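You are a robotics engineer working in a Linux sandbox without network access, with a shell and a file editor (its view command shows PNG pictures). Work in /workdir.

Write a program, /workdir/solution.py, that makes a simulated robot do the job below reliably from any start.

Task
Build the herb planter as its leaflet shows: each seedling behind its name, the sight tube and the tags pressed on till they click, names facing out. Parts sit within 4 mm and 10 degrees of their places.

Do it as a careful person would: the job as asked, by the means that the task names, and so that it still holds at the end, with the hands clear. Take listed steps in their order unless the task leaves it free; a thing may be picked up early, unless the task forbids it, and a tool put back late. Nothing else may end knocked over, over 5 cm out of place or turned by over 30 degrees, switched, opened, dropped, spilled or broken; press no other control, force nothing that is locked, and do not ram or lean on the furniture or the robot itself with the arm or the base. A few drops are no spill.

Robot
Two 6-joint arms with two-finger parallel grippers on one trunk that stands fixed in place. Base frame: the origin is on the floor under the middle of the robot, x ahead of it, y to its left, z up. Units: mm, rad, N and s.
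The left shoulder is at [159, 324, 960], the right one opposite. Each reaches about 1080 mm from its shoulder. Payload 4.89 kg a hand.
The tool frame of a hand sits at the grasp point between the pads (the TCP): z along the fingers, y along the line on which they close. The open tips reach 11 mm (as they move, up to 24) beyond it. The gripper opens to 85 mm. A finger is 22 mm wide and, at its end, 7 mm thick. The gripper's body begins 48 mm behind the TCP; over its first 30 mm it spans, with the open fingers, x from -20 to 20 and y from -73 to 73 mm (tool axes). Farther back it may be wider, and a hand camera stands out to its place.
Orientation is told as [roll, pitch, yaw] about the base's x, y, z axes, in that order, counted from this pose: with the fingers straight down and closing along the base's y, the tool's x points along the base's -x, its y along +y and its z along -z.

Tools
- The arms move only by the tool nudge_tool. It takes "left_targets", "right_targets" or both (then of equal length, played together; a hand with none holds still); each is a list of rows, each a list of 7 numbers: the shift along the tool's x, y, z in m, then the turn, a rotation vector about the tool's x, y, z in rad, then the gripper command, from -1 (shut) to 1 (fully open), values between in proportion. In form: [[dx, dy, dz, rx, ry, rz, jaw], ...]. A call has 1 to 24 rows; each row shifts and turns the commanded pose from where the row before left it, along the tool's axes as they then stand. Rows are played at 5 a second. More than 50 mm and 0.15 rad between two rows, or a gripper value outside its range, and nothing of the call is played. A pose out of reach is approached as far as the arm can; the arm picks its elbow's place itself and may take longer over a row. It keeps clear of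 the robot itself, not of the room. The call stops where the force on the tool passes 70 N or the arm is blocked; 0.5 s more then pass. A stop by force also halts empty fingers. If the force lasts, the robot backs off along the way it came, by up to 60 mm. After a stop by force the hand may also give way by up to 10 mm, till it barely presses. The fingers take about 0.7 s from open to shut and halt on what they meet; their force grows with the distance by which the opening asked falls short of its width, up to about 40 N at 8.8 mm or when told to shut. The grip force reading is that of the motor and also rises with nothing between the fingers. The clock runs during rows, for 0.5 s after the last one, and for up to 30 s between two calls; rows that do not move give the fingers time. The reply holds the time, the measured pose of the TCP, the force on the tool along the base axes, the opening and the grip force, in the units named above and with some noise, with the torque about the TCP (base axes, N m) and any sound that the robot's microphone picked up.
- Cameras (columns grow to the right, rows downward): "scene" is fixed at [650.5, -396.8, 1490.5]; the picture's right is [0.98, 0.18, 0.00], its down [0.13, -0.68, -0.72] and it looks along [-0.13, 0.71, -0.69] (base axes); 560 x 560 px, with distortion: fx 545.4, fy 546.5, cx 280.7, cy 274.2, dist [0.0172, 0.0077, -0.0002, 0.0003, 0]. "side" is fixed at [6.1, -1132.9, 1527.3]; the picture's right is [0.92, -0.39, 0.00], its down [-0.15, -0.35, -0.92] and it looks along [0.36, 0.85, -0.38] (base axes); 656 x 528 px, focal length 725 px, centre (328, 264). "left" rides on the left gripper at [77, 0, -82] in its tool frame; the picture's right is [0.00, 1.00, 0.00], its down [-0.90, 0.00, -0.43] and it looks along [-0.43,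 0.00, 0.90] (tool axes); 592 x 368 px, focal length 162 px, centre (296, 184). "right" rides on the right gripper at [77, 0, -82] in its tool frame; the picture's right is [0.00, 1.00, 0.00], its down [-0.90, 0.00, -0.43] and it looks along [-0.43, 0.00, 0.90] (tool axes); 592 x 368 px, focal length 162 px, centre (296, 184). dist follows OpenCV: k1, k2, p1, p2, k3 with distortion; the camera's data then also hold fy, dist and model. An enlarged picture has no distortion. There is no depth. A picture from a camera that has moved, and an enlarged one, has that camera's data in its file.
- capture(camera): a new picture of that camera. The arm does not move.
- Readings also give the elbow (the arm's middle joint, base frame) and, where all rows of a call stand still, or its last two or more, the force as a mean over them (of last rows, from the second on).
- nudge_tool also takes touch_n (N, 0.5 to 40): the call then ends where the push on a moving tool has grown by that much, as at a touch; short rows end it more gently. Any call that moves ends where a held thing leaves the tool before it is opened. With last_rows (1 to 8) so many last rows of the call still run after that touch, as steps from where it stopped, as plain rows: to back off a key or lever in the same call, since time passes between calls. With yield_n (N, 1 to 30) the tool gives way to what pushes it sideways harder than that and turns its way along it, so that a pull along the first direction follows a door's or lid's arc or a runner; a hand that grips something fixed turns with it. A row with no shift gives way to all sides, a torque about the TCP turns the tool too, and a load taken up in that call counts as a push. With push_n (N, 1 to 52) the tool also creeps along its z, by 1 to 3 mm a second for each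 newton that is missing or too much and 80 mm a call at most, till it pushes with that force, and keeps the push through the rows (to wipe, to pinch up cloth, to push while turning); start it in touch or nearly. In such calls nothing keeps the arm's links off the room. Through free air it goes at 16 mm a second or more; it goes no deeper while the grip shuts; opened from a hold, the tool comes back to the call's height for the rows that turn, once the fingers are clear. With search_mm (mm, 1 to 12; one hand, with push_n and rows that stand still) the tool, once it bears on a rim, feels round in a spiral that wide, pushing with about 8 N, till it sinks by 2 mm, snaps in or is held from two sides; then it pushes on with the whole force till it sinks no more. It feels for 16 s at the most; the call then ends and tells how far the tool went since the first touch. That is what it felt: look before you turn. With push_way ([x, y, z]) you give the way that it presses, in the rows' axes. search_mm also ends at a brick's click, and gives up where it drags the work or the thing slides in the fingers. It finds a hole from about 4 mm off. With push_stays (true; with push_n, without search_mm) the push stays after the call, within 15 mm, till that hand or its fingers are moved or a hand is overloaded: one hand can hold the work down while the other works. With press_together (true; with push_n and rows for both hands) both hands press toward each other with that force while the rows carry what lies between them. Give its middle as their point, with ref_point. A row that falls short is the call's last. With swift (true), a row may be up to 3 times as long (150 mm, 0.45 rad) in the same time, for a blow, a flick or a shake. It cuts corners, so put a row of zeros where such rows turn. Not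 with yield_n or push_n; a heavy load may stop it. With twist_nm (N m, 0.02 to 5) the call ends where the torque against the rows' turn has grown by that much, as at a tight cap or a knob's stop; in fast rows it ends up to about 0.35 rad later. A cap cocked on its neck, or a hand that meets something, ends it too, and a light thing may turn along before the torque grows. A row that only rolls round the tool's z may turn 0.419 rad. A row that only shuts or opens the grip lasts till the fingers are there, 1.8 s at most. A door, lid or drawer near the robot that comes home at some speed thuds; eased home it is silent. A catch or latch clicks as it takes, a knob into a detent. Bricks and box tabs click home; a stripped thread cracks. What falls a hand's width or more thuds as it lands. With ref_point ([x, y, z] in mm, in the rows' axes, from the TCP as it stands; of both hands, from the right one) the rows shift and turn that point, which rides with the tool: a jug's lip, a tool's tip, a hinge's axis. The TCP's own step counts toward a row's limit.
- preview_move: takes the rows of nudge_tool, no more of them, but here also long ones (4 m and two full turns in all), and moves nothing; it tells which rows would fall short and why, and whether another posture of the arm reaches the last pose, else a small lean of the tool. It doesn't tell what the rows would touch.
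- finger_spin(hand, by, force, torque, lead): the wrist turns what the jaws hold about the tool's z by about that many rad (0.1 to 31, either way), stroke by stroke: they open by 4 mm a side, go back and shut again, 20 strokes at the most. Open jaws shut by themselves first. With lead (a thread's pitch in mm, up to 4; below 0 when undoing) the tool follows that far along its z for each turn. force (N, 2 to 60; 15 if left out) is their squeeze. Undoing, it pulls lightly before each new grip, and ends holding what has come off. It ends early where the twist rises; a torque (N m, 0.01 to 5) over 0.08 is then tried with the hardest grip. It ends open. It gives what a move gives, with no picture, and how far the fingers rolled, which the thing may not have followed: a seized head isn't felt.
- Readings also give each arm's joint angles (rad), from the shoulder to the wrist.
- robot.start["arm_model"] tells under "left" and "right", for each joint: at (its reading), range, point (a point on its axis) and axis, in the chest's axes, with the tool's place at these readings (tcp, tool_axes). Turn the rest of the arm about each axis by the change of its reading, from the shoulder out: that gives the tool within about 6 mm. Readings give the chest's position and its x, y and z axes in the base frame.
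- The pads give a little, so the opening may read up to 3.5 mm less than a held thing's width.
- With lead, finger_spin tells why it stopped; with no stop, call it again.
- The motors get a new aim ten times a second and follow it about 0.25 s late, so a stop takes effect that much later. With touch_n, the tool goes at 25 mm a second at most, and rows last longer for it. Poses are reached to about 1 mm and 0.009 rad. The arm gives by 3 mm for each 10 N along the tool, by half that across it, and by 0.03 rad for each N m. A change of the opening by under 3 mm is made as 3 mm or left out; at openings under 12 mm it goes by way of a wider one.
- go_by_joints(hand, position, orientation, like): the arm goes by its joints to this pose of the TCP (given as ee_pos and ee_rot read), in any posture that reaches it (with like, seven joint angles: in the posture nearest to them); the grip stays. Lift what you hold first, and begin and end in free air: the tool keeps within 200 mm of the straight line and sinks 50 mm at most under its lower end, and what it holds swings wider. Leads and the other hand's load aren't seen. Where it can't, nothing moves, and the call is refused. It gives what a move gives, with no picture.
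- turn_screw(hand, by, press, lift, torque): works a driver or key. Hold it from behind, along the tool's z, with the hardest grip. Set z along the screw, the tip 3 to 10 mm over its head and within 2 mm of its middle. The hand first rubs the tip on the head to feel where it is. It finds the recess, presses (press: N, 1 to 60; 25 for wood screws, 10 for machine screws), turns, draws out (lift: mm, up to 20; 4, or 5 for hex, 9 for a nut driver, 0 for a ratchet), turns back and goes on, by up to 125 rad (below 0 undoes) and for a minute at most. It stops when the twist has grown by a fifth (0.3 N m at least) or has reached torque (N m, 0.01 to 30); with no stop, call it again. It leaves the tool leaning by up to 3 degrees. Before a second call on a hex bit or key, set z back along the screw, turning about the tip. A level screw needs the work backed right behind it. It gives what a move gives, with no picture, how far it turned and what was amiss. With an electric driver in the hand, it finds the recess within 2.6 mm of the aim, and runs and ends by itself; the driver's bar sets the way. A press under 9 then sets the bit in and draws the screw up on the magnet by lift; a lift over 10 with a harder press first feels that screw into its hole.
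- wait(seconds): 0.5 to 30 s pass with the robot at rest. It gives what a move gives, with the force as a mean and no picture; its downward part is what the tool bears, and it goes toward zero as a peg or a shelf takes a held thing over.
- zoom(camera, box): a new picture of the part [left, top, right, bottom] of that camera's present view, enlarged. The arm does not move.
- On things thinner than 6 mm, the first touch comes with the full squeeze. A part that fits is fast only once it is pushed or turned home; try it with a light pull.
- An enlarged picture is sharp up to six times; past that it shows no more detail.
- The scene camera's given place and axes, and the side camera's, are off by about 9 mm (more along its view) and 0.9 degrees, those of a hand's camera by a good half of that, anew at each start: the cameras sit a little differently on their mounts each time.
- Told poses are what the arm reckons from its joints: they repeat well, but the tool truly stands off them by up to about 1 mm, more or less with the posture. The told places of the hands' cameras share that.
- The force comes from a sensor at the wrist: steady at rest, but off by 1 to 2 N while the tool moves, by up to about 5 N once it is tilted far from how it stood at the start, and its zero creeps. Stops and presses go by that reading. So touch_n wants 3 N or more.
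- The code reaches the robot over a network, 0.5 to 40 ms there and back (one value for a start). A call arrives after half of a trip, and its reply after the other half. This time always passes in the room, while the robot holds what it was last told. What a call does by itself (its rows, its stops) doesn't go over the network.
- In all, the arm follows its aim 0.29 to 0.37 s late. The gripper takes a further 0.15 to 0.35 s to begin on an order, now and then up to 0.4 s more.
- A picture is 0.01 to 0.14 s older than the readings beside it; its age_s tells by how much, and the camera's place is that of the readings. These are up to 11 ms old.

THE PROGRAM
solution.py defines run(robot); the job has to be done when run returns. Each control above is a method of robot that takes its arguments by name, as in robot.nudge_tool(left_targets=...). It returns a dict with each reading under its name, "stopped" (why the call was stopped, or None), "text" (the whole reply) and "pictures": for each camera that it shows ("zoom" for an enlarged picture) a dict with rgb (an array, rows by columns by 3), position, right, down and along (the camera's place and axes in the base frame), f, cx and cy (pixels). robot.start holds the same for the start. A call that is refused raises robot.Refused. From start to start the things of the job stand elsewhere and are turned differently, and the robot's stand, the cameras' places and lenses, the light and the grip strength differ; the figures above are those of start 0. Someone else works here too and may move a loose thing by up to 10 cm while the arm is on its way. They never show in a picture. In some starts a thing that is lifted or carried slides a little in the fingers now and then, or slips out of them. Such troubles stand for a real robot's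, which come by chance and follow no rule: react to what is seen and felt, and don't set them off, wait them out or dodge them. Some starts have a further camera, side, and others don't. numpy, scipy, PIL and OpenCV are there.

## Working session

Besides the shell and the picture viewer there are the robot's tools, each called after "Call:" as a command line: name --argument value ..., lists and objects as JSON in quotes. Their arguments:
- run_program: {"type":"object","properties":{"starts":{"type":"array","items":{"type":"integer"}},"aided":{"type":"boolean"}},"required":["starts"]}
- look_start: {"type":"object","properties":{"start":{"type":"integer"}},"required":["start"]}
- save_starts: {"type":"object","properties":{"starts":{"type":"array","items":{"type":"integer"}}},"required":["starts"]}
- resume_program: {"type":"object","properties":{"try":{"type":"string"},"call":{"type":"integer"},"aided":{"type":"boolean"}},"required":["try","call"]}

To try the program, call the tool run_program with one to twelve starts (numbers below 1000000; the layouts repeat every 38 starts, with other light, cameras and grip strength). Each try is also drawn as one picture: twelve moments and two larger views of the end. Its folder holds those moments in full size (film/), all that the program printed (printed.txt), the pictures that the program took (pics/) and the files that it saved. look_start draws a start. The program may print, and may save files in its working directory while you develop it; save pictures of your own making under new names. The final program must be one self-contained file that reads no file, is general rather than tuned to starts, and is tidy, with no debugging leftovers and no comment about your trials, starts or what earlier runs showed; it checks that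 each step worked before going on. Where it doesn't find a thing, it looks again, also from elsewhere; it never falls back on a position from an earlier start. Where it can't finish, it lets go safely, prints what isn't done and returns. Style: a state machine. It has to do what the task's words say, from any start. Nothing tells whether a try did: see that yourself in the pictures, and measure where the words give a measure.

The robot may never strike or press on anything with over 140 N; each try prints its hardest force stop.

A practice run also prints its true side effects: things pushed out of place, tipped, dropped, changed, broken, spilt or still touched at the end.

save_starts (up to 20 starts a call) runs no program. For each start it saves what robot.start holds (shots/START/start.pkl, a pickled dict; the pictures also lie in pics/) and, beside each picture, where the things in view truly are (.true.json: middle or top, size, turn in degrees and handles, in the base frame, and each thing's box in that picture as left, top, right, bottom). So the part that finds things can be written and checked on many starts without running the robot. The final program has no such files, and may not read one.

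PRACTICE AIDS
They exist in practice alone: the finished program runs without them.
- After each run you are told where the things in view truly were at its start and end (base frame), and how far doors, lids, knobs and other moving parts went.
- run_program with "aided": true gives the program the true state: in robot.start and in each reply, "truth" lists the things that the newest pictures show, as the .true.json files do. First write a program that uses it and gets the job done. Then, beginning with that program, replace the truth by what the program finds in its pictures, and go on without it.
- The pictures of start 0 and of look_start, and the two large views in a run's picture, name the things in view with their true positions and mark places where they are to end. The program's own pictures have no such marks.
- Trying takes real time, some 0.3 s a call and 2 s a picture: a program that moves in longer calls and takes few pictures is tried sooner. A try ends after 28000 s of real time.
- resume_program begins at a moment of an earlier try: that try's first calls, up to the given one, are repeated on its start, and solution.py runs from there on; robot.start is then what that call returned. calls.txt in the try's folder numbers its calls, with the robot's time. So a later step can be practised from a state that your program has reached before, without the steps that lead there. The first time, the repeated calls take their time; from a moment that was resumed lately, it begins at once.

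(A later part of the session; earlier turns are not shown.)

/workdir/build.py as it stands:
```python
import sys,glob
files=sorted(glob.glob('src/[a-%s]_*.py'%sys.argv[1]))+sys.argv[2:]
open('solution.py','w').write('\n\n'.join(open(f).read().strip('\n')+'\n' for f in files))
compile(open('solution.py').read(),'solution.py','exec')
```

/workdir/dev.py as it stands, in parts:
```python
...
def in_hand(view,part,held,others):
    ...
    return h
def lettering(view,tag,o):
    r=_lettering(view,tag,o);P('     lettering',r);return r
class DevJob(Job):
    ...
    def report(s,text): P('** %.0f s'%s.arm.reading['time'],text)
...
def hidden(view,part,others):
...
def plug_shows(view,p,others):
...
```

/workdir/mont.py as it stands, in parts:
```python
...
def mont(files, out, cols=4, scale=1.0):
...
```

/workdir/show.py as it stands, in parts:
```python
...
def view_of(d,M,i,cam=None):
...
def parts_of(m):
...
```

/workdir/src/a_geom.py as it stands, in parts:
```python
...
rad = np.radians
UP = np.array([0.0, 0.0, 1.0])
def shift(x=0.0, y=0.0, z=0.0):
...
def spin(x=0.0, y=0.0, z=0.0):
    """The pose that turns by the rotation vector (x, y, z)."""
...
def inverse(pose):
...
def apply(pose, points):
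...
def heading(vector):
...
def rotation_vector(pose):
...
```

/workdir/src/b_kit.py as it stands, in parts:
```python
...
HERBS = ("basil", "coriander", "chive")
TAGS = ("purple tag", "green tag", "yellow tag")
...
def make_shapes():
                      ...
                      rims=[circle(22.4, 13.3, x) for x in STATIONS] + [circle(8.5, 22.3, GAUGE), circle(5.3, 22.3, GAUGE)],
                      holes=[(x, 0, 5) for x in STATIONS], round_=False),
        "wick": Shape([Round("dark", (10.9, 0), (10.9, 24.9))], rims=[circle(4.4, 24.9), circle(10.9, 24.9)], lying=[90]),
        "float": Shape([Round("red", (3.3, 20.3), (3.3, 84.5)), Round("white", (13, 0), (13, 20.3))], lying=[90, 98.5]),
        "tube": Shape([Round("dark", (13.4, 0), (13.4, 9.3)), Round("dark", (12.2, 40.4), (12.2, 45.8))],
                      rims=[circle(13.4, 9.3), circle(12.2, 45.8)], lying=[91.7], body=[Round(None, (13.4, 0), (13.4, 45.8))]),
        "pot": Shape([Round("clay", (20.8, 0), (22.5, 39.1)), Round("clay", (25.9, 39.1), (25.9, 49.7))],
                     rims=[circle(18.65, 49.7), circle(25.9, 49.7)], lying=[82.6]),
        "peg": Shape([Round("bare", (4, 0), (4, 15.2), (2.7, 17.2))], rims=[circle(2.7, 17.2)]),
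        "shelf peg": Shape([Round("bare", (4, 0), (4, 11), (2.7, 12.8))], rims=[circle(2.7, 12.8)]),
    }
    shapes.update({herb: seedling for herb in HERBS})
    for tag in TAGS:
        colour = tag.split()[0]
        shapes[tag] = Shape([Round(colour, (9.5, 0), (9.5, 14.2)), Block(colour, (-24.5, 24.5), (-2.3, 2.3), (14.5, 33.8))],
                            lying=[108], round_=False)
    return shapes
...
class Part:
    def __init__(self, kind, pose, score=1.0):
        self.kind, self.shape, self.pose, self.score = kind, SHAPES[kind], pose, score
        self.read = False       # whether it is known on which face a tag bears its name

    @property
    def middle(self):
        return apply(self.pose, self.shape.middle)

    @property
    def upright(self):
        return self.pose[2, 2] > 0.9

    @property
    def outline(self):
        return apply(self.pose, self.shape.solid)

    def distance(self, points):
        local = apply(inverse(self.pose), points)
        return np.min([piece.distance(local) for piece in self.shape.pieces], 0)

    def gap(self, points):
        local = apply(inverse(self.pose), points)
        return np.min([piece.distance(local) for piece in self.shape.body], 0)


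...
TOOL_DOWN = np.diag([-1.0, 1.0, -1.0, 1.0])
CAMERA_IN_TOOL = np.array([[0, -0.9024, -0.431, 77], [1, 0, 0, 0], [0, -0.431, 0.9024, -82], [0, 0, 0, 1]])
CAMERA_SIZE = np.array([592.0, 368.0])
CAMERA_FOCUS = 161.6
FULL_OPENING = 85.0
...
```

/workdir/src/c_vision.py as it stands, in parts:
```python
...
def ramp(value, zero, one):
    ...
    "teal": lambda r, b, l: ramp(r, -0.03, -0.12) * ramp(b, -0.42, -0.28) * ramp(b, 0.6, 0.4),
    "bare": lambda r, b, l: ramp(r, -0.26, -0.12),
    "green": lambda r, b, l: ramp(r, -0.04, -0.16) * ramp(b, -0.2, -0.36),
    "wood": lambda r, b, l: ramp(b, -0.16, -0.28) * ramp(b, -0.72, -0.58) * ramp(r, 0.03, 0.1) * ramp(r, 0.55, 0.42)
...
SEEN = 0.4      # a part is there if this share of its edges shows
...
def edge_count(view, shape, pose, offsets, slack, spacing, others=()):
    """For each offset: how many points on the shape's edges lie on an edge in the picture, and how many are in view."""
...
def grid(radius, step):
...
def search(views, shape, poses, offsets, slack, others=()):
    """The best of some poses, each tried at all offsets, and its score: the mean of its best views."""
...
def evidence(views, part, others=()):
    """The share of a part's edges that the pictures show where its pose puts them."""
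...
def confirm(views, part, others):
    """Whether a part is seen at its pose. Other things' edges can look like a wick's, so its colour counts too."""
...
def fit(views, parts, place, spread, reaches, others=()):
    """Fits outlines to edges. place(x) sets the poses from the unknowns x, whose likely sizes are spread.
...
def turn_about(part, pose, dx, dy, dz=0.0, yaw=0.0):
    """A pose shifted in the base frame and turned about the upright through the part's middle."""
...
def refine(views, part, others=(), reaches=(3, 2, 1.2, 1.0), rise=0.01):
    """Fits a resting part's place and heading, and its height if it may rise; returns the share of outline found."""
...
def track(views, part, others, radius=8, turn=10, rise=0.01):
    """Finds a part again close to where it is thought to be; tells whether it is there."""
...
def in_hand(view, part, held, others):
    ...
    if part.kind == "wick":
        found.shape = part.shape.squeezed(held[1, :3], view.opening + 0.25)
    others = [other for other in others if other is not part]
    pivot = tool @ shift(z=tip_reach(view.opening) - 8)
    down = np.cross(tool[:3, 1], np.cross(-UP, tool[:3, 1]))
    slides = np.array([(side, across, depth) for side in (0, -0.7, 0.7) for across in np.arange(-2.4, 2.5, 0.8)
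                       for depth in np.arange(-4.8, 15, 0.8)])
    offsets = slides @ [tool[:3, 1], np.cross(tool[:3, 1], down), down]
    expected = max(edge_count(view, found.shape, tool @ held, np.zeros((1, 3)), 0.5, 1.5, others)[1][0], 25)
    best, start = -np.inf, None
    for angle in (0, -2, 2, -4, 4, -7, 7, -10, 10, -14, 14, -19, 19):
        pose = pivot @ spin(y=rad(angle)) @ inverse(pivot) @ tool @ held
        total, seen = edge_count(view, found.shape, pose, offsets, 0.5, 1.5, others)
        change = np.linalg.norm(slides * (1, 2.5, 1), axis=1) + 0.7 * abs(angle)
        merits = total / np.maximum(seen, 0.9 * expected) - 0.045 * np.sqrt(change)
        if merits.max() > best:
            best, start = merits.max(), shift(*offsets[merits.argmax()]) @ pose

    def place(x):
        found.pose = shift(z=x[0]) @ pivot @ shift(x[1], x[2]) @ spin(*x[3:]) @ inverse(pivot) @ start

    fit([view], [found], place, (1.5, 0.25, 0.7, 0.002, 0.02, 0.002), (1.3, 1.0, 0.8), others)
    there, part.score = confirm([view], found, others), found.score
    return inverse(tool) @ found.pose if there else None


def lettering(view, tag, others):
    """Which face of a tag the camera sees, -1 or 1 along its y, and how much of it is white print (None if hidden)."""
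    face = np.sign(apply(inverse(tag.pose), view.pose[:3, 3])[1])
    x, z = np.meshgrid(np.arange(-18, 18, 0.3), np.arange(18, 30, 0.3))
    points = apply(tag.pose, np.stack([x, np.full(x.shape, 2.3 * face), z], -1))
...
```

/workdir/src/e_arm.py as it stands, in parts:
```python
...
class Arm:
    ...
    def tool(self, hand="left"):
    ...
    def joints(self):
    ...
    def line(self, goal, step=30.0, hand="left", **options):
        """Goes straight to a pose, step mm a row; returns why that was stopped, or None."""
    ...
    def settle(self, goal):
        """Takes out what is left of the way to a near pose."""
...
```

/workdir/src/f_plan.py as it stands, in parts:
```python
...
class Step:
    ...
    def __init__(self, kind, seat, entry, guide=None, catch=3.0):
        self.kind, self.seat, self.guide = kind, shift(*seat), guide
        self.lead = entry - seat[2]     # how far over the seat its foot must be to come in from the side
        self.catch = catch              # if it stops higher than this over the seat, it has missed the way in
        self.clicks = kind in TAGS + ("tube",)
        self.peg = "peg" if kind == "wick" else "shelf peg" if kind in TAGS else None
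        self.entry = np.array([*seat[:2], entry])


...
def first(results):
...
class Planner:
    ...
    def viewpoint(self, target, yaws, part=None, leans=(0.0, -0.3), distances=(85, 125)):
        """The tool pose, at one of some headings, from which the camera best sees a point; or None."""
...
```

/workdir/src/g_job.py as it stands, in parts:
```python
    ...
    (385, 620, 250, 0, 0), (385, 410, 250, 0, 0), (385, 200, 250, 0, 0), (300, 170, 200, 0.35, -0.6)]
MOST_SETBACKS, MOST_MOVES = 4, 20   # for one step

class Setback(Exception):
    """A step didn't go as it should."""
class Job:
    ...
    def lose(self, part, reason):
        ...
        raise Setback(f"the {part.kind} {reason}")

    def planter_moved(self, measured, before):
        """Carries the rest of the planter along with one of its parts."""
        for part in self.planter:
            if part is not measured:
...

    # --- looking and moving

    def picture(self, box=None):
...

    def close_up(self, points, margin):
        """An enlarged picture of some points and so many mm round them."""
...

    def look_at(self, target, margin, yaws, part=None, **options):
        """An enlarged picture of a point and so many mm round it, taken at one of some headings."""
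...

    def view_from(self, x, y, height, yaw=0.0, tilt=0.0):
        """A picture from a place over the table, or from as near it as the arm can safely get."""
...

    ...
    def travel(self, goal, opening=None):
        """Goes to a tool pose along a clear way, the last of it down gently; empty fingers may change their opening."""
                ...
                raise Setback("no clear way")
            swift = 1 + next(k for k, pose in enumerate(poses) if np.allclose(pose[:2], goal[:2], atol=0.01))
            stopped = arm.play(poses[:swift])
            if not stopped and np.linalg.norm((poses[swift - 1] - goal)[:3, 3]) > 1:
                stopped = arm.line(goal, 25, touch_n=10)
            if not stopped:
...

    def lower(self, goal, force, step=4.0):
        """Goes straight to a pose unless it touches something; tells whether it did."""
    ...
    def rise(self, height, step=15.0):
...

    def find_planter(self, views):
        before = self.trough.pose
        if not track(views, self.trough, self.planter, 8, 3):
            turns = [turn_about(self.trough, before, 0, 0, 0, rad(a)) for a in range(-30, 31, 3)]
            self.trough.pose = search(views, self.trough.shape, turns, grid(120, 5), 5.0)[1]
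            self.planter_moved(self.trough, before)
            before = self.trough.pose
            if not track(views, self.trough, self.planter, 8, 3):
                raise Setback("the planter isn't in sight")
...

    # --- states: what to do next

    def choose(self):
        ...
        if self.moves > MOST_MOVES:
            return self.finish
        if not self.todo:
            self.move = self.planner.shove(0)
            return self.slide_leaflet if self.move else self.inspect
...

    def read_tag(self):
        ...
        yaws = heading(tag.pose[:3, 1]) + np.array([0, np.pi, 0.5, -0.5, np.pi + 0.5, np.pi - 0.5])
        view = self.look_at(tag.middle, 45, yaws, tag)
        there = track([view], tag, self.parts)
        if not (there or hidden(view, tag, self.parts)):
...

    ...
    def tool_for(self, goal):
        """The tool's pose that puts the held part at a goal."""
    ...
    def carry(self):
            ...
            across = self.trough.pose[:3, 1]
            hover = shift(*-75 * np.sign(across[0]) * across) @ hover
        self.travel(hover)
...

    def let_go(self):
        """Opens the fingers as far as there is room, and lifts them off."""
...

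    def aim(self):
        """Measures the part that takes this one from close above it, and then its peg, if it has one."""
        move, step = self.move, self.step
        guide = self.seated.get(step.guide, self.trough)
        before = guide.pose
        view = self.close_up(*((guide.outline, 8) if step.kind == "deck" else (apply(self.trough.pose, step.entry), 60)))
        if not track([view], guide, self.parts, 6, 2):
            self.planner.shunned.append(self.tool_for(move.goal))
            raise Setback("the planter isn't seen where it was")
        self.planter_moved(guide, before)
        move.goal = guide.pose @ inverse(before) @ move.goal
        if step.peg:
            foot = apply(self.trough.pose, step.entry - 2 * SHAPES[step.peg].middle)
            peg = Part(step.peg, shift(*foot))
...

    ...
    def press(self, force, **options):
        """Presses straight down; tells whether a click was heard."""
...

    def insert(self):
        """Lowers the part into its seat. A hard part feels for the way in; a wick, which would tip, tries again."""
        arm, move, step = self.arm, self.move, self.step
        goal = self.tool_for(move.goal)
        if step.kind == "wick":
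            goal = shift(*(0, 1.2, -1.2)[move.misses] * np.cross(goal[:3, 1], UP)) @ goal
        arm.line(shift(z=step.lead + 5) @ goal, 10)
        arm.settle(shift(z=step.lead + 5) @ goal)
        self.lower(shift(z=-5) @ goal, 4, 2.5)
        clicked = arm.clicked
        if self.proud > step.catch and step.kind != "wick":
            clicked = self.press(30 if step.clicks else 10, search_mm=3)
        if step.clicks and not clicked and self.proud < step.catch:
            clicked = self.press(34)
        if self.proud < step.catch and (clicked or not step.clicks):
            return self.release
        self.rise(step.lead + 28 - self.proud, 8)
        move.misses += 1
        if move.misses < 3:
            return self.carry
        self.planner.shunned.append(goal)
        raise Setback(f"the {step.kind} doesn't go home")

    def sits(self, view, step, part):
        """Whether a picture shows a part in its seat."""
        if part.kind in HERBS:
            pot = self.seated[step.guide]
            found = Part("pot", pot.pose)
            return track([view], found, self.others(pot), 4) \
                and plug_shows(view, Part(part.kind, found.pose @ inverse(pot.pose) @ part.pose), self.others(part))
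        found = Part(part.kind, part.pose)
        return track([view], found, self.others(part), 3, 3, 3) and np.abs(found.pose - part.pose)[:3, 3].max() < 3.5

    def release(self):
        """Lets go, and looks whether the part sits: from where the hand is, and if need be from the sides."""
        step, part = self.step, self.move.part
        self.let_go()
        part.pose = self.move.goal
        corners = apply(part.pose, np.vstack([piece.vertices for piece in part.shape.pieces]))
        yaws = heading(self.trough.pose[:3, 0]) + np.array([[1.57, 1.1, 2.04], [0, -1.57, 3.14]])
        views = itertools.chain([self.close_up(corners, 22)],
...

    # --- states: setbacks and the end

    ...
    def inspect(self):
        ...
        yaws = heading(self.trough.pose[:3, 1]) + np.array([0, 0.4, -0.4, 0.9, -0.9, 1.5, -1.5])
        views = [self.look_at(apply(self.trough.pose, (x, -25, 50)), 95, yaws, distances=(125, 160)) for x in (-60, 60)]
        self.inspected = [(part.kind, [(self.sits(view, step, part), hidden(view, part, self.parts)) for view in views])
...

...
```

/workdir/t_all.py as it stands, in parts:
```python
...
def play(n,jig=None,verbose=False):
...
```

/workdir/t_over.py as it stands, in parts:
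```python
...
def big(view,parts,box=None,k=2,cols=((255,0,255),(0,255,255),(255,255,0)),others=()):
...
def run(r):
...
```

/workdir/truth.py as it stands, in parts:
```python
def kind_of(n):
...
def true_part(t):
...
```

```bash
cd /workdir
for s in 2 33 34; do echo "== $s"; grep -a -A11 "plan.*deck" runs/019_start$s/log.txt | head -13 | cut -c1-170; done; echo; for s in 6 14 30 32; do echo "== $s"; grep -a -B9 -m1 "setback in release" runs/019_start$s/log.txt | cut -c1-170; done
```

```text
== 2
  plan #223 deck [516. 332.] final tilt 0>0 open 84 merit 7.3 cpu 0.0
     p38 track deck 0.67 moved [-0.1  0.2 -0. ] err [-0.8  0.8  0.3] a0.1
     p39 track deck 0.77 moved [-0.2  0.2  0. ] err [-1.   0.9  0.3] a0.1
     p40 in_hand 0.84 d [ 0.  -0.  -0.6] [ 0.   0.1 -0. ] y-0.0 w61.9 err [-0.4  0.1 -0.8] a0.0
     p41 in_hand 0.86 d [ 0.  -0.  -0.3] [ 0.  -0.1 -0. ] y-0.1 w61.9 err [-0.1  0.1 -0. ] a0.0
     p42 track trough 0.83 moved [-0.4 -0.   0. ] err [-0.2  0.1  0.2] a0.1
     #253 {'touch_n': 4} TOUCH [] off [ 0.8 -0.8  3.3] F [0.0, 1.3, 1.1] w 61.9
     #254 {'push_n': 10, 'search_mm': 3} it sank and bears again, or is held from two sides ['the left tool went since the first touch: [-5.6, -1.0, -3.7]'] off [-4.5 -1.
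     p43 track deck 0.91 moved [-4.5 -1.9 -0. ] err [-0.2 -0.2  0.3] a0.6
     p44 track deck 0.81 moved [-4.4 -2.2 -0.1] err [-0.1 -0.4  0.2] a0.4
     p45 track deck 0.89 moved [-4.3 -2.3  0.1] err [ 0.  -0.6  0.4] a0.4
** 392 s setback in release: the deck isn't seen in its place
== 33
  plan #237 deck [571. 295.] final tilt 0>0 open 84 merit 7.3 cpu 0.0
     p40 track deck 0.81 moved [-1.2 -0.3 -0. ] err [ 0.4 -0.2  0.6] a0.1
     p41 track deck 0.90 moved [-0.1 -0.2 -0. ] err [ 0.3 -0.4  0.6] a0.1
     p42 in_hand 0.91 d [ 0.  -0.  -0.4] [-0. -0.  0.] y-0.0 w61.5 err [ 0.4 -0.2 -0.4] a0.0
     p43 in_hand 0.92 d [ 0.   0.1 -0.2] [0. 0. 0.] y0.0 w61.5 err [ 0.5 -0.2  0.6] a0.0
     p44 track trough 0.93 moved [ 0.6 -2.9  0. ] err [ 0.5 -2.5  0.5] a0.5
     #267 {'touch_n': 4} TOUCH [] off [ 0.3 -0.4 21.9] F [-0.3, 0.4, -1.5] w 61.5
     #268 {'push_n': 10, 'search_mm': 3} it sank and bears again, or is held from two sides ['the left tool went since the first touch: [-3.5, 5.2, -3.3]'] off [-3.5  5.1
     p45 track deck 0.91 moved [-3.3  4.9 -0.3] err [ 0.6 -0.3  0.3] a0.3
     p46 track deck 0.88 moved [-3.2  5.1 -0.2] err [ 0.7 -0.1  0.4] a0.3
     p47 track deck 0.92 moved [-3.5  4.9  0.1] err [ 0.3 -0.3  0.7] a0.2
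** 400 s setback in release: the deck isn't seen in its place
== 34
  plan #251 deck [569. 220.] final tilt 0>0 open 84 merit 7.3 cpu 0.0
     p43 track deck 0.76 moved [ 0.1 -0.1  0. ] err [-0.5 -0.5  0. ] a0.2
     p44 track deck 0.85 moved [ 0. -0. -0.] err [-0.4 -0.5  0. ] a0.1
     p45 in_hand 0.85 d [-0.   0.1 -0.7] [ 0. -0.  0.] y0.1 w61.7 err [ 0.2 -0.5 -0.2] a0.0
     p46 in_hand 0.88 d [-0.  -0.  -0.1] [ 0.  -0.1  0. ] y0.0 w61.7 err [-0.6  0.  -0.4] a0.0
     p47 track trough 0.93 moved [-3.6 -0.   0. ] err [-3.4  0.6 -0.1] a0.1
     #281 {'touch_n': 4} TOUCH [] off [ 0.4 -0.7  6.9] F [0.2, 0.0, 0.2] w 61.7
     #282 {'push_n': 10, 'search_mm': 3} it sank and bears again, or is held from two sides ['the left tool went since the first touch: [3.3, 1.9, -6.9]'] off [ 3.8  0.9 
     p48 track deck 0.94 moved [ 3.8  1.2 -0. ] err [-0.2 -0.1  0. ] a0.4
     p49 track deck 0.85 moved [ 3.9  0.9 -0.1] err [-0.1 -0.4 -0.1] a0.4
     p50 track deck 0.90 moved [3.7 0.9 0.1] err [-0.2 -0.3  0.2] a0.3
** 421 s setback in release: the deck isn't seen in its place

== 6
     p108 in_hand 1.00 d [-0.5  0.  -1.3] [-0.  -0.3  0. ] y0.0 w50.0 err [ 0.3 -0.3  0.3] a0.1
     p109 in_hand 0.98 d [ 0.  0. -0.] [-0.   0.1  0. ] y0.0 w50.0 err [-0.   0.1  0.7] a0.2
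     p110 track trough 0.92 moved [ 0.1  0.3 -0. ] err [ 0.3 -0.7  0. ] a0.3
     p110 track shelf peg 0.96 moved [-0.2  0.   0. ] 
     #646 {'touch_n': 4} TOUCH [] off [-0.1 -0.1  9.9] F [-1.0, 0.3, -1.3] w 50.0
     #647 {'push_n': 30, 'search_mm': 3}  ['the left tool went since the first touch: [-3.8, -1.1, -1.1]'] off [-4.1 -1.2  1.3] F [-8.3, 5.3, 7.3] w 50.0
     #648 {'push_n': 34}  ['heard: snap'] off [-1.1 -1.  -4.6] F [-7.7, 6.4, 26.5] w 50.0
     p111 track yellow tag 1.00 moved [-4.  -0.9  0.9] err [-0.6 -0.3  0.9] a0.2
     p112 track yellow tag 0.98 moved [-3.8 -0.8  0.7] err [-0.4 -0.2  0.7] a0.2
** 918 s setback in release: no place to look from
== 14
     p101 in_hand 1.00 d [-0.3  0.2 -0.8] [-0.  -0.2  0. ] y0.2 w50.2 err [0.1 0.8 0.6] a0.1
     p102 in_hand 1.00 d [ 0.   0.1 -0.1] [-0.   0.2  0. ] y0.2 w50.2 err [0.1 1.2 0.3] a0.3
     p103 track trough 0.91 moved [ 0.9  0.1 -0. ] err [0.2 0.9 0.7] a0.1
     p103 track shelf peg 0.97 moved [-0.1 -0.   0. ] 
     #614 {'touch_n': 4} TOUCH [] off [-0.4 -0.5  9.4] F [-0.7, 1.3, 1.1] w 50.2
     #615 {'push_n': 30, 'search_mm': 3}  ['the left tool went since the first touch: [-3.7, 2.4, -0.4]'] off [-3.4  2.1  1.5] F [-1.7, 10.0, 8.5] w 50.2
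     #616 {'push_n': 34}  ['heard: snap'] off [-2.1  2.3 -1. ] F [-6.4, 9.6, 29.2] w 50.2
     p104 track purple tag 1.00 moved [-3.7  2.7  1.1] err [-0.   0.6  1.8] a0.2
     p105 track purple tag 0.89 moved [-3.5  2.6  0.6] err [0.1 0.5 1.3] a0.1
** 906 s setback in release: no place to look from
== 30
     p105 in_hand 1.00 d [ 0.   0.1 -0.1] [ 0.   0.1 -0. ] y-0.4 w49.9 err [-0.2 -0.3  1.3] a0.6
     p106 track trough 0.91 moved [ 0.7  1.1 -0. ] err [ 0.5 -0.3  0.9] a0.2
     p106 track shelf peg 0.96 moved [-0.3 -0.   0. ] 
     #621 {'touch_n': 4} TOUCH [] off [0.6 0.6 9.6] F [-0.4, -0.5, 0.9] w 49.9
     #622 {'push_n': 30, 'search_mm': 3}  ['the left tool went since the first touch: [-4.7, -2.8, -0.5]'] off [-4.1 -2.7  1.7] F [-10.4, -0.7, 10.3] w 49.9
     #623 {'push_n': 34}  ['heard: snap'] off [-2.  -2.2 -2. ] F [-10.1, -3.5, 27.9] w 49.9
     p107 track purple tag 1.00 moved [-5.2 -2.2  0.8] err [-0.2 -0.1  1.7] a0.3
     p108 track purple tag 0.88 moved [-4.7 -2.4  0.6] err [ 0.3 -0.3  1.4] a0.4
     p109 track purple tag -0.15 moved [0. 0. 0.] err [5.  2.2 0.9] a0.8
** 920 s setback in release: the purple tag isn't seen in its place
== 32
     p122 in_hand 0.98 d [ 0.  -0.1 -0.1] [-0.   0.1  0. ] y0.5 w50.0 err [0.  0.  0.4] a0.3
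     p123 track trough 0.93 moved [ 0.3 -0.4 -0. ] err [ 0.7 -0.3  0.1] a0.4
     p123 track shelf peg 0.97 moved [-0.1  0.1  0. ] 
     #734 {'touch_n': 4} TOUCH [] off [ 0.2 -0.1 10.4] F [-1.3, 0.3, 0.6] w 50.0
     #735 {'push_n': 30, 'search_mm': 3}  ['the left tool went since the first touch: [-4.3, 1.3, -0.3]'] off [-4.2  0.7  2.1] F [-4.6, -4.7, 3.3] w 50.0
     #736 {'push_n': 34}  ['heard: snap'] off [-3.7  0.5 -0. ] F [-9.9, -8.7, 29.7] w 50.0
     p124 track green tag 0.94 moved [-5.7  0.2  1.2] err [-1.4  0.1  1.3] a0.5
     p125 track green tag 0.80 moved [-4.9  0.5  0.6] err [-0.6  0.3  0.7] a1.2
     p126 track green tag -0.15 moved [0. 0. 0.] err [ 4.3 -0.2  0.1] a0.6
** 1089 s setback in release: the green tag isn't seen in its place
```

```bash
cd /workdir; for s in 018_start35 019_start7 019_start8 019_start33 019_start36; do echo "== $s"; grep -a -B9 -A7 -m1 "miss wick" runs/$s/log.txt | grep -av 'Trace\|File\|~~\|state =\|job.run' | cut -c1-150; done; echo; grep -a -B6 -m1 "isn't seen in the fingers" runs/019_start36/log.txt | cut -c1-150; grep -a -B8 -A2 -m1 "didn't stay" runs/019_start32/log.txt | cut -c1-150;  grep -a -A30 Traceback runs/019_start6/log.txt | grep -a 'File\|Error'
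```

```text
== 018_start35
  room 343.0 732.0 740.7 [734.1 408.3] 2.1 mount [-1.6  5.3 -5.7] [ 0.01 -0.3   0.21] missing []
  plan #82 wick [411. 538.] final tilt 0>0 open 44 merit 8.0 cpu 1.7
     p14 track wick 0.96 moved [0.1 0.  0. ] err [ 0.3 -0.2  0.2]
     p15 track wick 0.95 moved [-0.1  0.1  0. ] err [ 0.2 -0.1  0.2]
     p16 in_hand 0.98 d [-0.  -0.1 -0.9] [ 0.  -0.1 -0. ] y-0.1 w19.5 err [0.5 0.3 0.1]
     p17 in_hand 0.94 d [ 0.  -0.   0.1] [0. 0. 0.] y-0.1 w19.5 err [0.3 0.7 0.4]
     p18 track trough 0.86 moved [ 0.1 -0.1 -0. ] err [-0.2  0.7  0.7] a0.2
     p18 track peg 0.80 moved [-0.3 -0.3  0. ] 
     #113 {'touch_n': 4} TOUCH [] off [-0.2 -0.6 15.9] F [-0.2, 0.2, -0.5] w 19.5
** miss wick
     p19 in_hand 0.90 d [-0.  -0.  -0.2] [-0.  -0.1 -0. ] y-0.1 w19.5 err [0.  0.3 0.7]
     p20 track trough 0.87 moved [-0.2  0.2  0. ] err [-0.3  0.8  0.7] a0.2
     p20 track peg 0.80 moved [-0.2 -0.2  0. ] 
     #127 {'touch_n': 4} TOUCH [] off [ 0.6  0.1 -0.3] F [-0.9, -0.2, 0.3] w 19.5
     p21 track wick 0.91 moved [ 0.4  0.1 -0.3] err [-0.1  0.8  0.7]
** 190 s the wick is in place
  plan #131 wick [422. 351.] final tilt 0>0 open 44 merit 7.9 cpu 1.0
== 019_start7
** 305 s the wick is in place
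  plan #213 wick [763. 289.] final tilt 8>8 open 44 merit 6.7 cpu 0.5
     p36 track wick 0.96 moved [0.3 0.  0. ] err [ 0.4 -0.1 -0.1]
     p37 track wick 0.97 moved [-0.4 -0.3  0. ] err [-0.  -0.3 -0.1]
     p38 in_hand 0.96 d [ 0.1 -0.1 -0.1] [-0.   0.1 -0. ] y-0.1 w19.6 err [ 0.3 -0.  -0.2]
     p39 in_hand 0.92 d [ 0.  -0.1  0. ] [-0.  0.  0.] y-0.1 w19.6 err [ 0.5 -0.1 -0.7]
     p40 track trough 0.80 moved [-0.3  0.1 -0. ] err [ 0.7 -0.8  0.4] a0.1
     p40 track peg 0.65 moved [ 3.  -0.2  0. ] 
     #244 {'touch_n': 4} TOUCH [] off [ 0.5  0.2 16.8] F [0.2, -0.5, 0.7] w 19.6
** miss wick
== 019_start8
** 309 s the wick is in place
  plan #211 wick [766. 348.] final tilt 8>8 open 44 merit 6.7 cpu 0.5
     p36 track wick 0.93 moved [-0.1 -0.2  0. ] err [ 0.7 -0.8 -0.1]
     p37 track wick 0.94 moved [-0.3 -0.   0. ] err [ 0.5 -0.8 -0.1]
     p38 in_hand 0.94 d [ 0.  -0.2 -0.5] [ 0.  -0.1  0. ] y-0.2 w19.5 err [ 0.3 -0.5 -0.7]
     p39 in_hand 0.93 d [-0.  -0.1  0.1] [ 0. -0.  0.] y-0.3 w19.5 err [ 0.6 -0.   0.1]
     p40 track trough 0.79 moved [0. 0. 0.] err [ 0.  -0.4  0.4] a0.0
     p40 track peg 0.68 moved [2.9 0.  0. ] 
     #242 {'touch_n': 4} TOUCH [] off [ 0.3  0.5 17.1] F [-0.3, -0.7, -0.2] w 19.1
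** miss wick
== 019_start33
** 174 s the wick is in place
  plan #118 wick [432. 151.] final tilt 0>0 open 44 merit 7.9 cpu 1.3
     p20 track wick 0.97 moved [-0.3  0.1  0. ] err [ 0.5 -0.4 -0. ]
     p21 track wick 0.95 moved [ 0.1 -0.1  0. ] err [ 0.6 -0.5 -0. ]
     p22 in_hand 0.98 d [-0.   0.  -0.8] [-0.  -0.2  0. ] y0.0 w19.5 err [ 0.   0.  -0.3]
     p23 in_hand 0.94 d [-0.  -0.  -0.2] [ 0.  -0.1 -0. ] y0.0 w19.5 err [ 0.2 -0.2  0. ]
     p24 track trough 0.89 moved [-0.4 -0.1 -0. ] err [0.3 0.5 0.5] a0.4
     p24 track peg 0.78 moved [-0.2 -0.1  0. ] 
     #149 {'touch_n': 4} TOUCH [] off [ 0.3 -0.3 16. ] F [0.2, 0.2, 0.9] w 19.5
** miss wick
     p25 in_hand 0.94 d [ 0.  0. -0.] [-0.   0.2  0. ] y0.0 w19.5 err [ 0.1 -0.2  0.2]
     p26 track trough 0.88 moved [-0.  0. -0.] err [0.3 0.6 0.5] a0.4
     p26 track peg 0.75 moved [-0.  -0.1  0. ] 
     #163 {'touch_n': 4} TOUCH [] off [ 0.8  0.3 -0.2] F [0.3, -0.2, -0.1] w 19.2
     p27 track wick 0.93 moved [-0.  -0.2 -0.4] err [-0.2  0.4  0.4]
** 236 s the wick is in place
  plan #167 wick [625. 473.] final tilt 0>0 open 44 merit 7.8 cpu 0.8
== 019_start36
  plan #191 wick [483. 695.] final tilt 16>16 open 44 merit 5.4 cpu 0.9
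     p31 track wick 0.95 moved [ 0.1 -0.1  0. ] err [-1.3 -0.  -0.5]
     p32 track wick 0.93 moved [ 0.3 -0.1  0. ] err [-1.  -0.1 -0.5]
     #205 {} the held thing left the tool []  F [1.6, -0.2, 0.3] w 19.6
     p33 in_hand 0.85 d [-0.2  0.2 -0.7] [-0. -0.  0.] y0.2 w19.2 err [-0.6 -0.2 -1. ]
     p34 in_hand 0.95 d [0. 0. 0.] [-0.  0.  0.] y0.2 w19.2 err [-1.  -0.5 -0.5]
     p35 track trough 0.97 moved [ 0.5  0.  -0. ] err [-0.6 -0.4  0. ] a0.3
     p35 track peg 0.80 moved [ 0.  -0.1 -0. ] 
     #223 {'touch_n': 4} TOUCH [] off [-0.6 -0.4 15.1] F [0.5, 0.5, -0.5] w 19.2
** miss wick

  plan #80 wick [529. 151.] final tilt 0>0 open 44 merit 8.0 cpu 1.7
     p14 track wick 0.94 moved [ 0.4 -0.   0. ] err [-1.5  0.  -0.5]
     p15 track wick 0.96 moved [0.1 0.4 0. ] err [-1.4  0.5 -0.5]
     #95 {} the held thing left the tool [] off [-149.8 -323.1   33.8] F [0.4, -0.3, -0.5] w 18.9
     p16 in_hand NONE 0.08 err [-2.1  0.4 73.8]
     hidden? wick False
** 147 s setback in grasp: the wick isn't seen in the fingers
     p56 track tube 0.90 moved [-0.2 -0.3 -0. ] err [-0.5  0.6  0.1] a0.4
     p57 track tube 0.88 moved [-0.1  0.1 -0. ] err [-0.5  0.7  0.1] a0.5
     p58 in_hand 0.74 d [-0.3  0.1 -0.5] [-0. -0. -0.] y0.1 w26.4 err [-0.6 -0.3  0.1] a33.3
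     #356 {}  ['heard: thud'] off [ 0.5  1.  95.1] F [-1.2, -0.8, -2.0] w 22.8
     p59 in_hand 0.49 d [-0.9 -0.  -0.4] [-0. -0. -0.] y0.0 w22.8 err [ 7.3 -0.1  3.6]
     #364 {'touch_n': 3} TOUCH [] off [0.4 0.1 6.4] F [-1.3, -0.8, -0.3] w 22.8
     p60 track tube 0.30 moved [0. 0. 0.] err [14.   0.   0.1]
     hidden? tube False
** 542 s setback in set_down: the tube didn't stay where it was put
  plan #417 tube [497. 489.] final tilt 0>0 open 48 merit 7.9 cpu 0.6
     p69 track tube 0.82 moved [-0.3  0.2 -0. ] err [-0.6  0.5  0.1]
  File "solution.py", line 2025, in run
  File "solution.py", line 1464, in run
  File "solution.py", line 1996, in g
  File "solution.py", line 1759, in carry
  File "solution.py", line 1564, in travel
```

```bash
cd /workdir; cat > t_d.py <<'E'
exec(open('t_over.py').read())
def truth_of(m,part):
    c=[true_part(t) for t in m['truth'] if kind_of(t['name'])==part.kind]
    return min(c,key=lambda q:np.linalg.norm(q.middle-part.middle)) if c else None
ims=[]
for r,i in (('019_33',44),('019_34',47),('019_7',40),('019_32',59)):
    d,M=run(r);m=M[i];v=view_of(d,M,i);ps=parts_of(m);tr=ps[0];b=Part('trough',tr.pose)
    if i==59: ims.append(big(v,[ps[m['part']]],k=1));continue
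    others=ps[1:]
    print(r,'before %.2f'%evidence([v],tr,others));track([v],tr,ps,6,2);print('after %.2f'%tr.score,(tr.middle-b.middle).round(1))
    refine([v],b,others,(1.3,1,.8));print('local %.2f'%evidence([v],b,others),(b.middle-truth_of(m,b).middle).round(1))
    ims.append(big(v,[tr] if i!=40 else [],k=1,others=others))
mont(ims,'v/a.png',2,1)
E
python3 t_d.py
```

```text
019_33 before 0.94
after 0.93 [ 0.6 -2.9  0. ]
local 0.94 [0.1 0.5 0.5]
019_34 before 0.82
after 0.93 [-3.6 -0.   0. ]
local 0.84 [-0.2  0.4 -0.1]
019_7 before 0.77
after 0.80 [-0.3  0.1 -0. ]
local 0.80 [ 0.7 -0.8  0.4]
```

View /workdir/v/a.png

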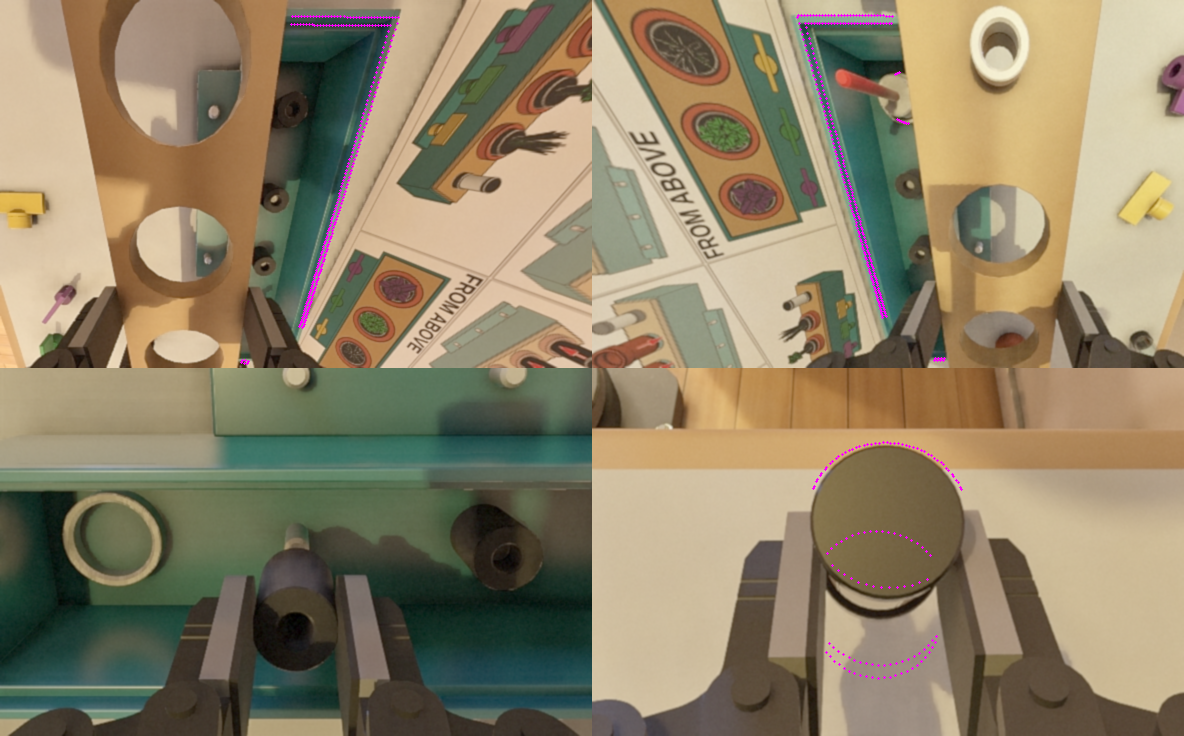

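```bash
cd /workdir; grep -a thud runs/01[3489]_start*/log.txt | cut -c1-150; cat > ed.py <<'E'
def sub(f,a,b):
    f='/workdir/src/'+f+'.py' if '.' not in f else '/workdir/'+f
    s=open(f).read();assert s.count(a)==1,(f,s.count(a),a);open(f,'w').write(s.replace(a,b))
def between(f,a,b,new):
    f='/workdir/src/'+f+'.py' if '.' not in f else '/workdir/'+f
    s=open(f).read();assert s.count(a)==1,(f,a);i=s.index(a);j=s.index(b,i+1) if b else len(s);open(f,'w').write(s[:i]+new+s[j:])
E
python3 - <<'E'
from ed import *
between('b_kit','CAMERA_IN_TOOL =','CAMERA_SIZE','CAMERA_IN_TOOL = shift(77, 0, -82) @ spin(y=rad(-25.53)) @ spin(z=np.pi / 2)\n')
between('b_kit','        "peg": Shape','    }\n','')
sub('c_vision','''    "bare": lambda r, b, l: ramp(r, -0.26, -0.12),\n''','')
sub('f_plan','''        self.peg = "peg" if kind == "wick" else "shelf peg" if kind in TAGS else None\n''','')
between('c_vision','''    expected = max(edge_count''','def lettering(','''    expected = max(edge_count(view, found.shape, tool @ held, np.zeros((1, 3)), 0.5, 1.5, others)[1][0], 25)

    def place(x):
        found.pose = shift(z=x[0]) @ pivot @ shift(x[1], x[2]) @ spin(*x[3:]) @ inverse(pivot) @ start

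    for swings in ((0, 2, 4, 7, 10, 14, 19), range(22, 70, 4)):
        best, start = -np.inf, None
        for angle in {*swings, *(-swing for swing in swings)}:
            pose = pivot @ spin(y=rad(angle)) @ inverse(pivot) @ tool @ held
            total, seen = edge_count(view, found.shape, pose, offsets, 0.5, 1.5, others)
            change = np.linalg.norm(slides * (1, 2.5, 1), axis=1) + 0.7 * abs(angle)
            merits = total / np.maximum(seen, 0.9 * expected) - 0.045 * np.sqrt(change)
            if merits.max() > best:
                best, start = merits.max(), shift(*offsets[merits.argmax()]) @ pose
        fit([view], [found], place, (1.5, 0.25, 0.7, 0.002, 0.02, 0.002), (1.3, 1.0, 0.8), others)
        there, part.score = confirm([view], found, others), found.score
        if there and part.score > (0.7 if swings[0] else 0.53):
            return inverse(tool) @ found.pose
    return None


''')
G='g_job'
sub(G,'''            swift = 1 + next(k for k, pose in enumerate(poses) if np.allclose(pose[:2], goal[:2], atol=0.01))
            stopped = arm.play(poses[:swift])
            if not stopped and np.linalg.norm((poses[swift - 1] - goal)[:3, 3]) > 1:
''','''            while len(poses) > 1 and np.allclose(poses[-2][:2], goal[:2], atol=0.005):
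                poses.pop()
            stopped = arm.play(poses)
            if not stopped and abs(poses[-1][2, 3] - goal[2, 3]) > 1:
''')
between(G,'    def look_at(','    def view_from','''    def looks_at(self, target, margin, headings, part=None, **options):
        """Enlarged pictures of a point and so many mm round it, one for each row of headings that has a good one."""
        for yaws in headings:
            self.planner.roll = self.arm.joints[5]
            pose = self.planner.viewpoint(target, yaws, part, **options)
            if pose is not None:
                self.travel(pose, FULL_OPENING)
                yield self.close_up(target, margin)

''')
between(G,'    def planter_moved(','    # --- looking and moving','''    def planter_moved(self, change):
        for part in self.planter:
            part.pose = change @ part.pose

    def sight_planter(self, views, guide):
        """Measures one of the planter's parts again and moves the rest along; tells whether it was seen.

        Its double edges can fit in more than one place, so it is taken to have moved only if that fits much better."""
        still, moved, others = Part(guide.kind, guide.pose), Part(guide.kind, guide.pose), self.others(guide)
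        refine(views, still, others, (1.3, 1.0, 0.8))
        still.score = evidence(views, still, others)
        track(views, moved, others, 8, 4)
        found = still if still.score > moved.score - 0.12 else moved
        if found.score > SEEN:
            self.planter_moved(found.pose @ inverse(guide.pose))
        return found.score > SEEN

''')
between(G,'    def find_planter(','    # --- states: what to do next','''    def find_planter(self, views):
        if not self.sight_planter(views, self.trough):
            turns = [turn_about(self.trough, self.trough.pose, 0, 0, 0, rad(a)) for a in range(-30, 31, 3)]
            self.planter_moved(search(views, self.trough.shape, turns, grid(120, 5), 5.0)[1] @ inverse(self.trough.pose))
            if not self.sight_planter(views, self.trough):
                raise Setback("the planter isn't in sight")

''')
between(G,'''        view = self.look_at(tag.middle''','''        there = track''','''        view = first(self.looks_at(tag.middle, 45, [yaws], tag))
        if view is None:
            raise Setback(f"no place to read the {tag.kind} from")
''')
sub(G,'shift(*-75 * np.sign','shift(*-110 * np.sign')
between(G,'    def aim(self):','    @property\n    def proud','''    def aim(self):
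        """Measures the part that takes this one, from close above it."""
        move, step = self.move, self.step
        guide = self.seated.get(step.guide, self.trough)
        before = guide.pose
        view = self.close_up(*((guide.outline, 8) if step.kind == "deck" else (apply(self.trough.pose, step.entry), 60)))
        if not self.sight_planter([view], guide):
            self.planner.shunned.append(self.tool_for(move.goal))
            raise Setback("the planter isn't seen where it was")
        move.goal = guide.pose @ inverse(before) @ move.goal
        return self.insert

''')
between(G,'    def insert(self):','    # --- states: setbacks and the end','''    def insert(self):
        """Lowers the part into its seat. If it sticks, a hard part is pressed and then feels for the way in;
        a wick, which would tip, is tried again a little to one side."""
        arm, move, step = self.arm, self.move, self.step
        goal = self.tool_for(move.goal)
        if step.kind == "wick":
            goal = shift(*WICK_TRIES[move.misses] @ np.array([np.cross(goal[:3, 1], UP), goal[:3, 1]])) @ goal
        if step.kind == "deck":
            arm.line(shift(z=step.lead + 28) @ goal, 20)
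        arm.line(shift(z=step.lead + 4) @ goal, 10)
        arm.settle(shift(z=step.lead + 4) @ goal)
        self.lower(shift(z=-5) @ goal, 4, 2.5)
        clicked = arm.clicked
        if self.proud > step.catch and step.kind != "wick":
            clicked = self.press(12 if step.clicks else 9)
        if self.proud > step.catch and step.kind != "wick":
            clicked = self.press(30 if step.clicks else 10, search_mm=3)
            if self.proud < step.catch:
                dragged = shift(*(arm.tool() - goal)[:2, 3])
                self.planter_moved(dragged)
                move.goal = dragged @ move.goal
        if step.clicks and not clicked and self.proud < step.catch:
            clicked = self.press(34)
        if self.proud < step.catch and (clicked or not step.clicks):
            return self.release
        self.rise(step.lead + 28 - self.proud, 8)
        move.misses += 1
        if move.misses < (len(WICK_TRIES) if step.kind == "wick" else 3):
            return self.carry
        self.planner.shunned.append(goal)
        raise Setback(f"the {step.kind} doesn't go home")

    def sits(self, view, step):
        """Whether a picture shows a step's part in its seat."""
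        part, guide = self.seated[step], self.seated.get(step.guide, self.trough)
        if part.kind in HERBS:
            return self.sight_planter([view], guide) and plug_shows(view, part, self.parts)

        def fits():
            found = Part(part.kind, part.pose)
            return track([view], found, self.others(part), 3, 3, 3) and np.abs(found.pose - part.pose)[:3, 3].max() < 3.5

        return fits() or self.sight_planter([view], guide) and fits()

    def release(self):
        """Lets go, and looks whether the part sits: from where the hand is, and if need be from the sides."""
        step, part = self.step, self.move.part
        self.let_go()
        part.pose = self.move.goal
        corners = apply(part.pose, np.vstack([piece.vertices for piece in part.shape.pieces]))
        headings = heading(self.trough.pose[:3, 0]) + np.array([[1.57, 1.1, 2.04], [0, -1.57, 3.14]])
        views = itertools.chain([self.close_up(corners, 30)], self.looks_at(part.middle, part.shape.extent + 35, headings, part))
        self.seated[step] = part
        if not any(self.sits(view, step) for view in views):
            del self.seated[step]
            self.lose(part, "isn't seen in its place")
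        self.report(f"the {part.kind} is in place")
        self.setbacks = self.moves = 0
        self.planner.shunned.clear()
        return self.choose

''')
sub(G,'MOST_SETBACKS, MOST','WICK_TRIES = np.array([(0, 0), (1.1, 0), (-1.1, 0), (0, 1.1), (0, -1.1)])     # along the pads and across them\nMOST_SETBACKS, MOST')
between(G,'''        views = [self.look_at(apply(self.trough.pose, (x, -25''','''        return self.finish

    def finish''','''        views = [view for x in (-60, 60)
                 for view in self.looks_at(apply(self.trough.pose, (x, -25, 50)), 95, [yaws], distances=(125, 160))]
        self.inspected = [(part.kind, [(self.sits(view, step), hidden(view, part, self.parts)) for view in views])
                          for step, part in self.seated.items()]
''')
E
python3 build.py g truth.py dev.py; python3 - <<'E'
exec(open('/workdir/t_over.py').read())
print(CAMERA_IN_TOOL.round(4))
d,M=run('019_32');m=M[59];v=view_of(d,M,59);ps=parts_of(m);p=ps[m['part']]
h=in_hand(v,p,m['held'],ps);print(p.score,None if h is None else np.degrees(rotation_vector(h@inverse(m['held']))))
mont([big(view_of(d,M,i),[parts_of(M[i])[M[i]['part']]],k=1) for i in (56,57,58)]+[big(v,[Part('tube',v.tool@h)] if h is not None else [],k=1)],'v/a.png',2,1)
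E
```

```text
runs/013_start4/log.txt:     #511 {} the held thing left the tool ['heard: thud'] off [-0.6  0.4 41.5] F [1.0, 1.3, 2.1] w 0.0
runs/014_start6/log.txt:     #417 {} the held thing left the tool ['heard: thud'] off [-124.4 -276.4   82.5] F [-0.8, 0.4, -0.9] w 0.0
runs/019_start32/log.txt:     #356 {}  ['heard: thud'] off [ 0.5  1.  95.1] F [-1.2, -0.8, -2.0] w 22.8
[[  0.      -0.9024  -0.431   77.    ]
 [  1.       0.       0.       0.    ]
 [  0.      -0.431    0.9024 -82.    ]
 [  0.       0.       0.       1.    ]]
0.3703541283134942 None
```

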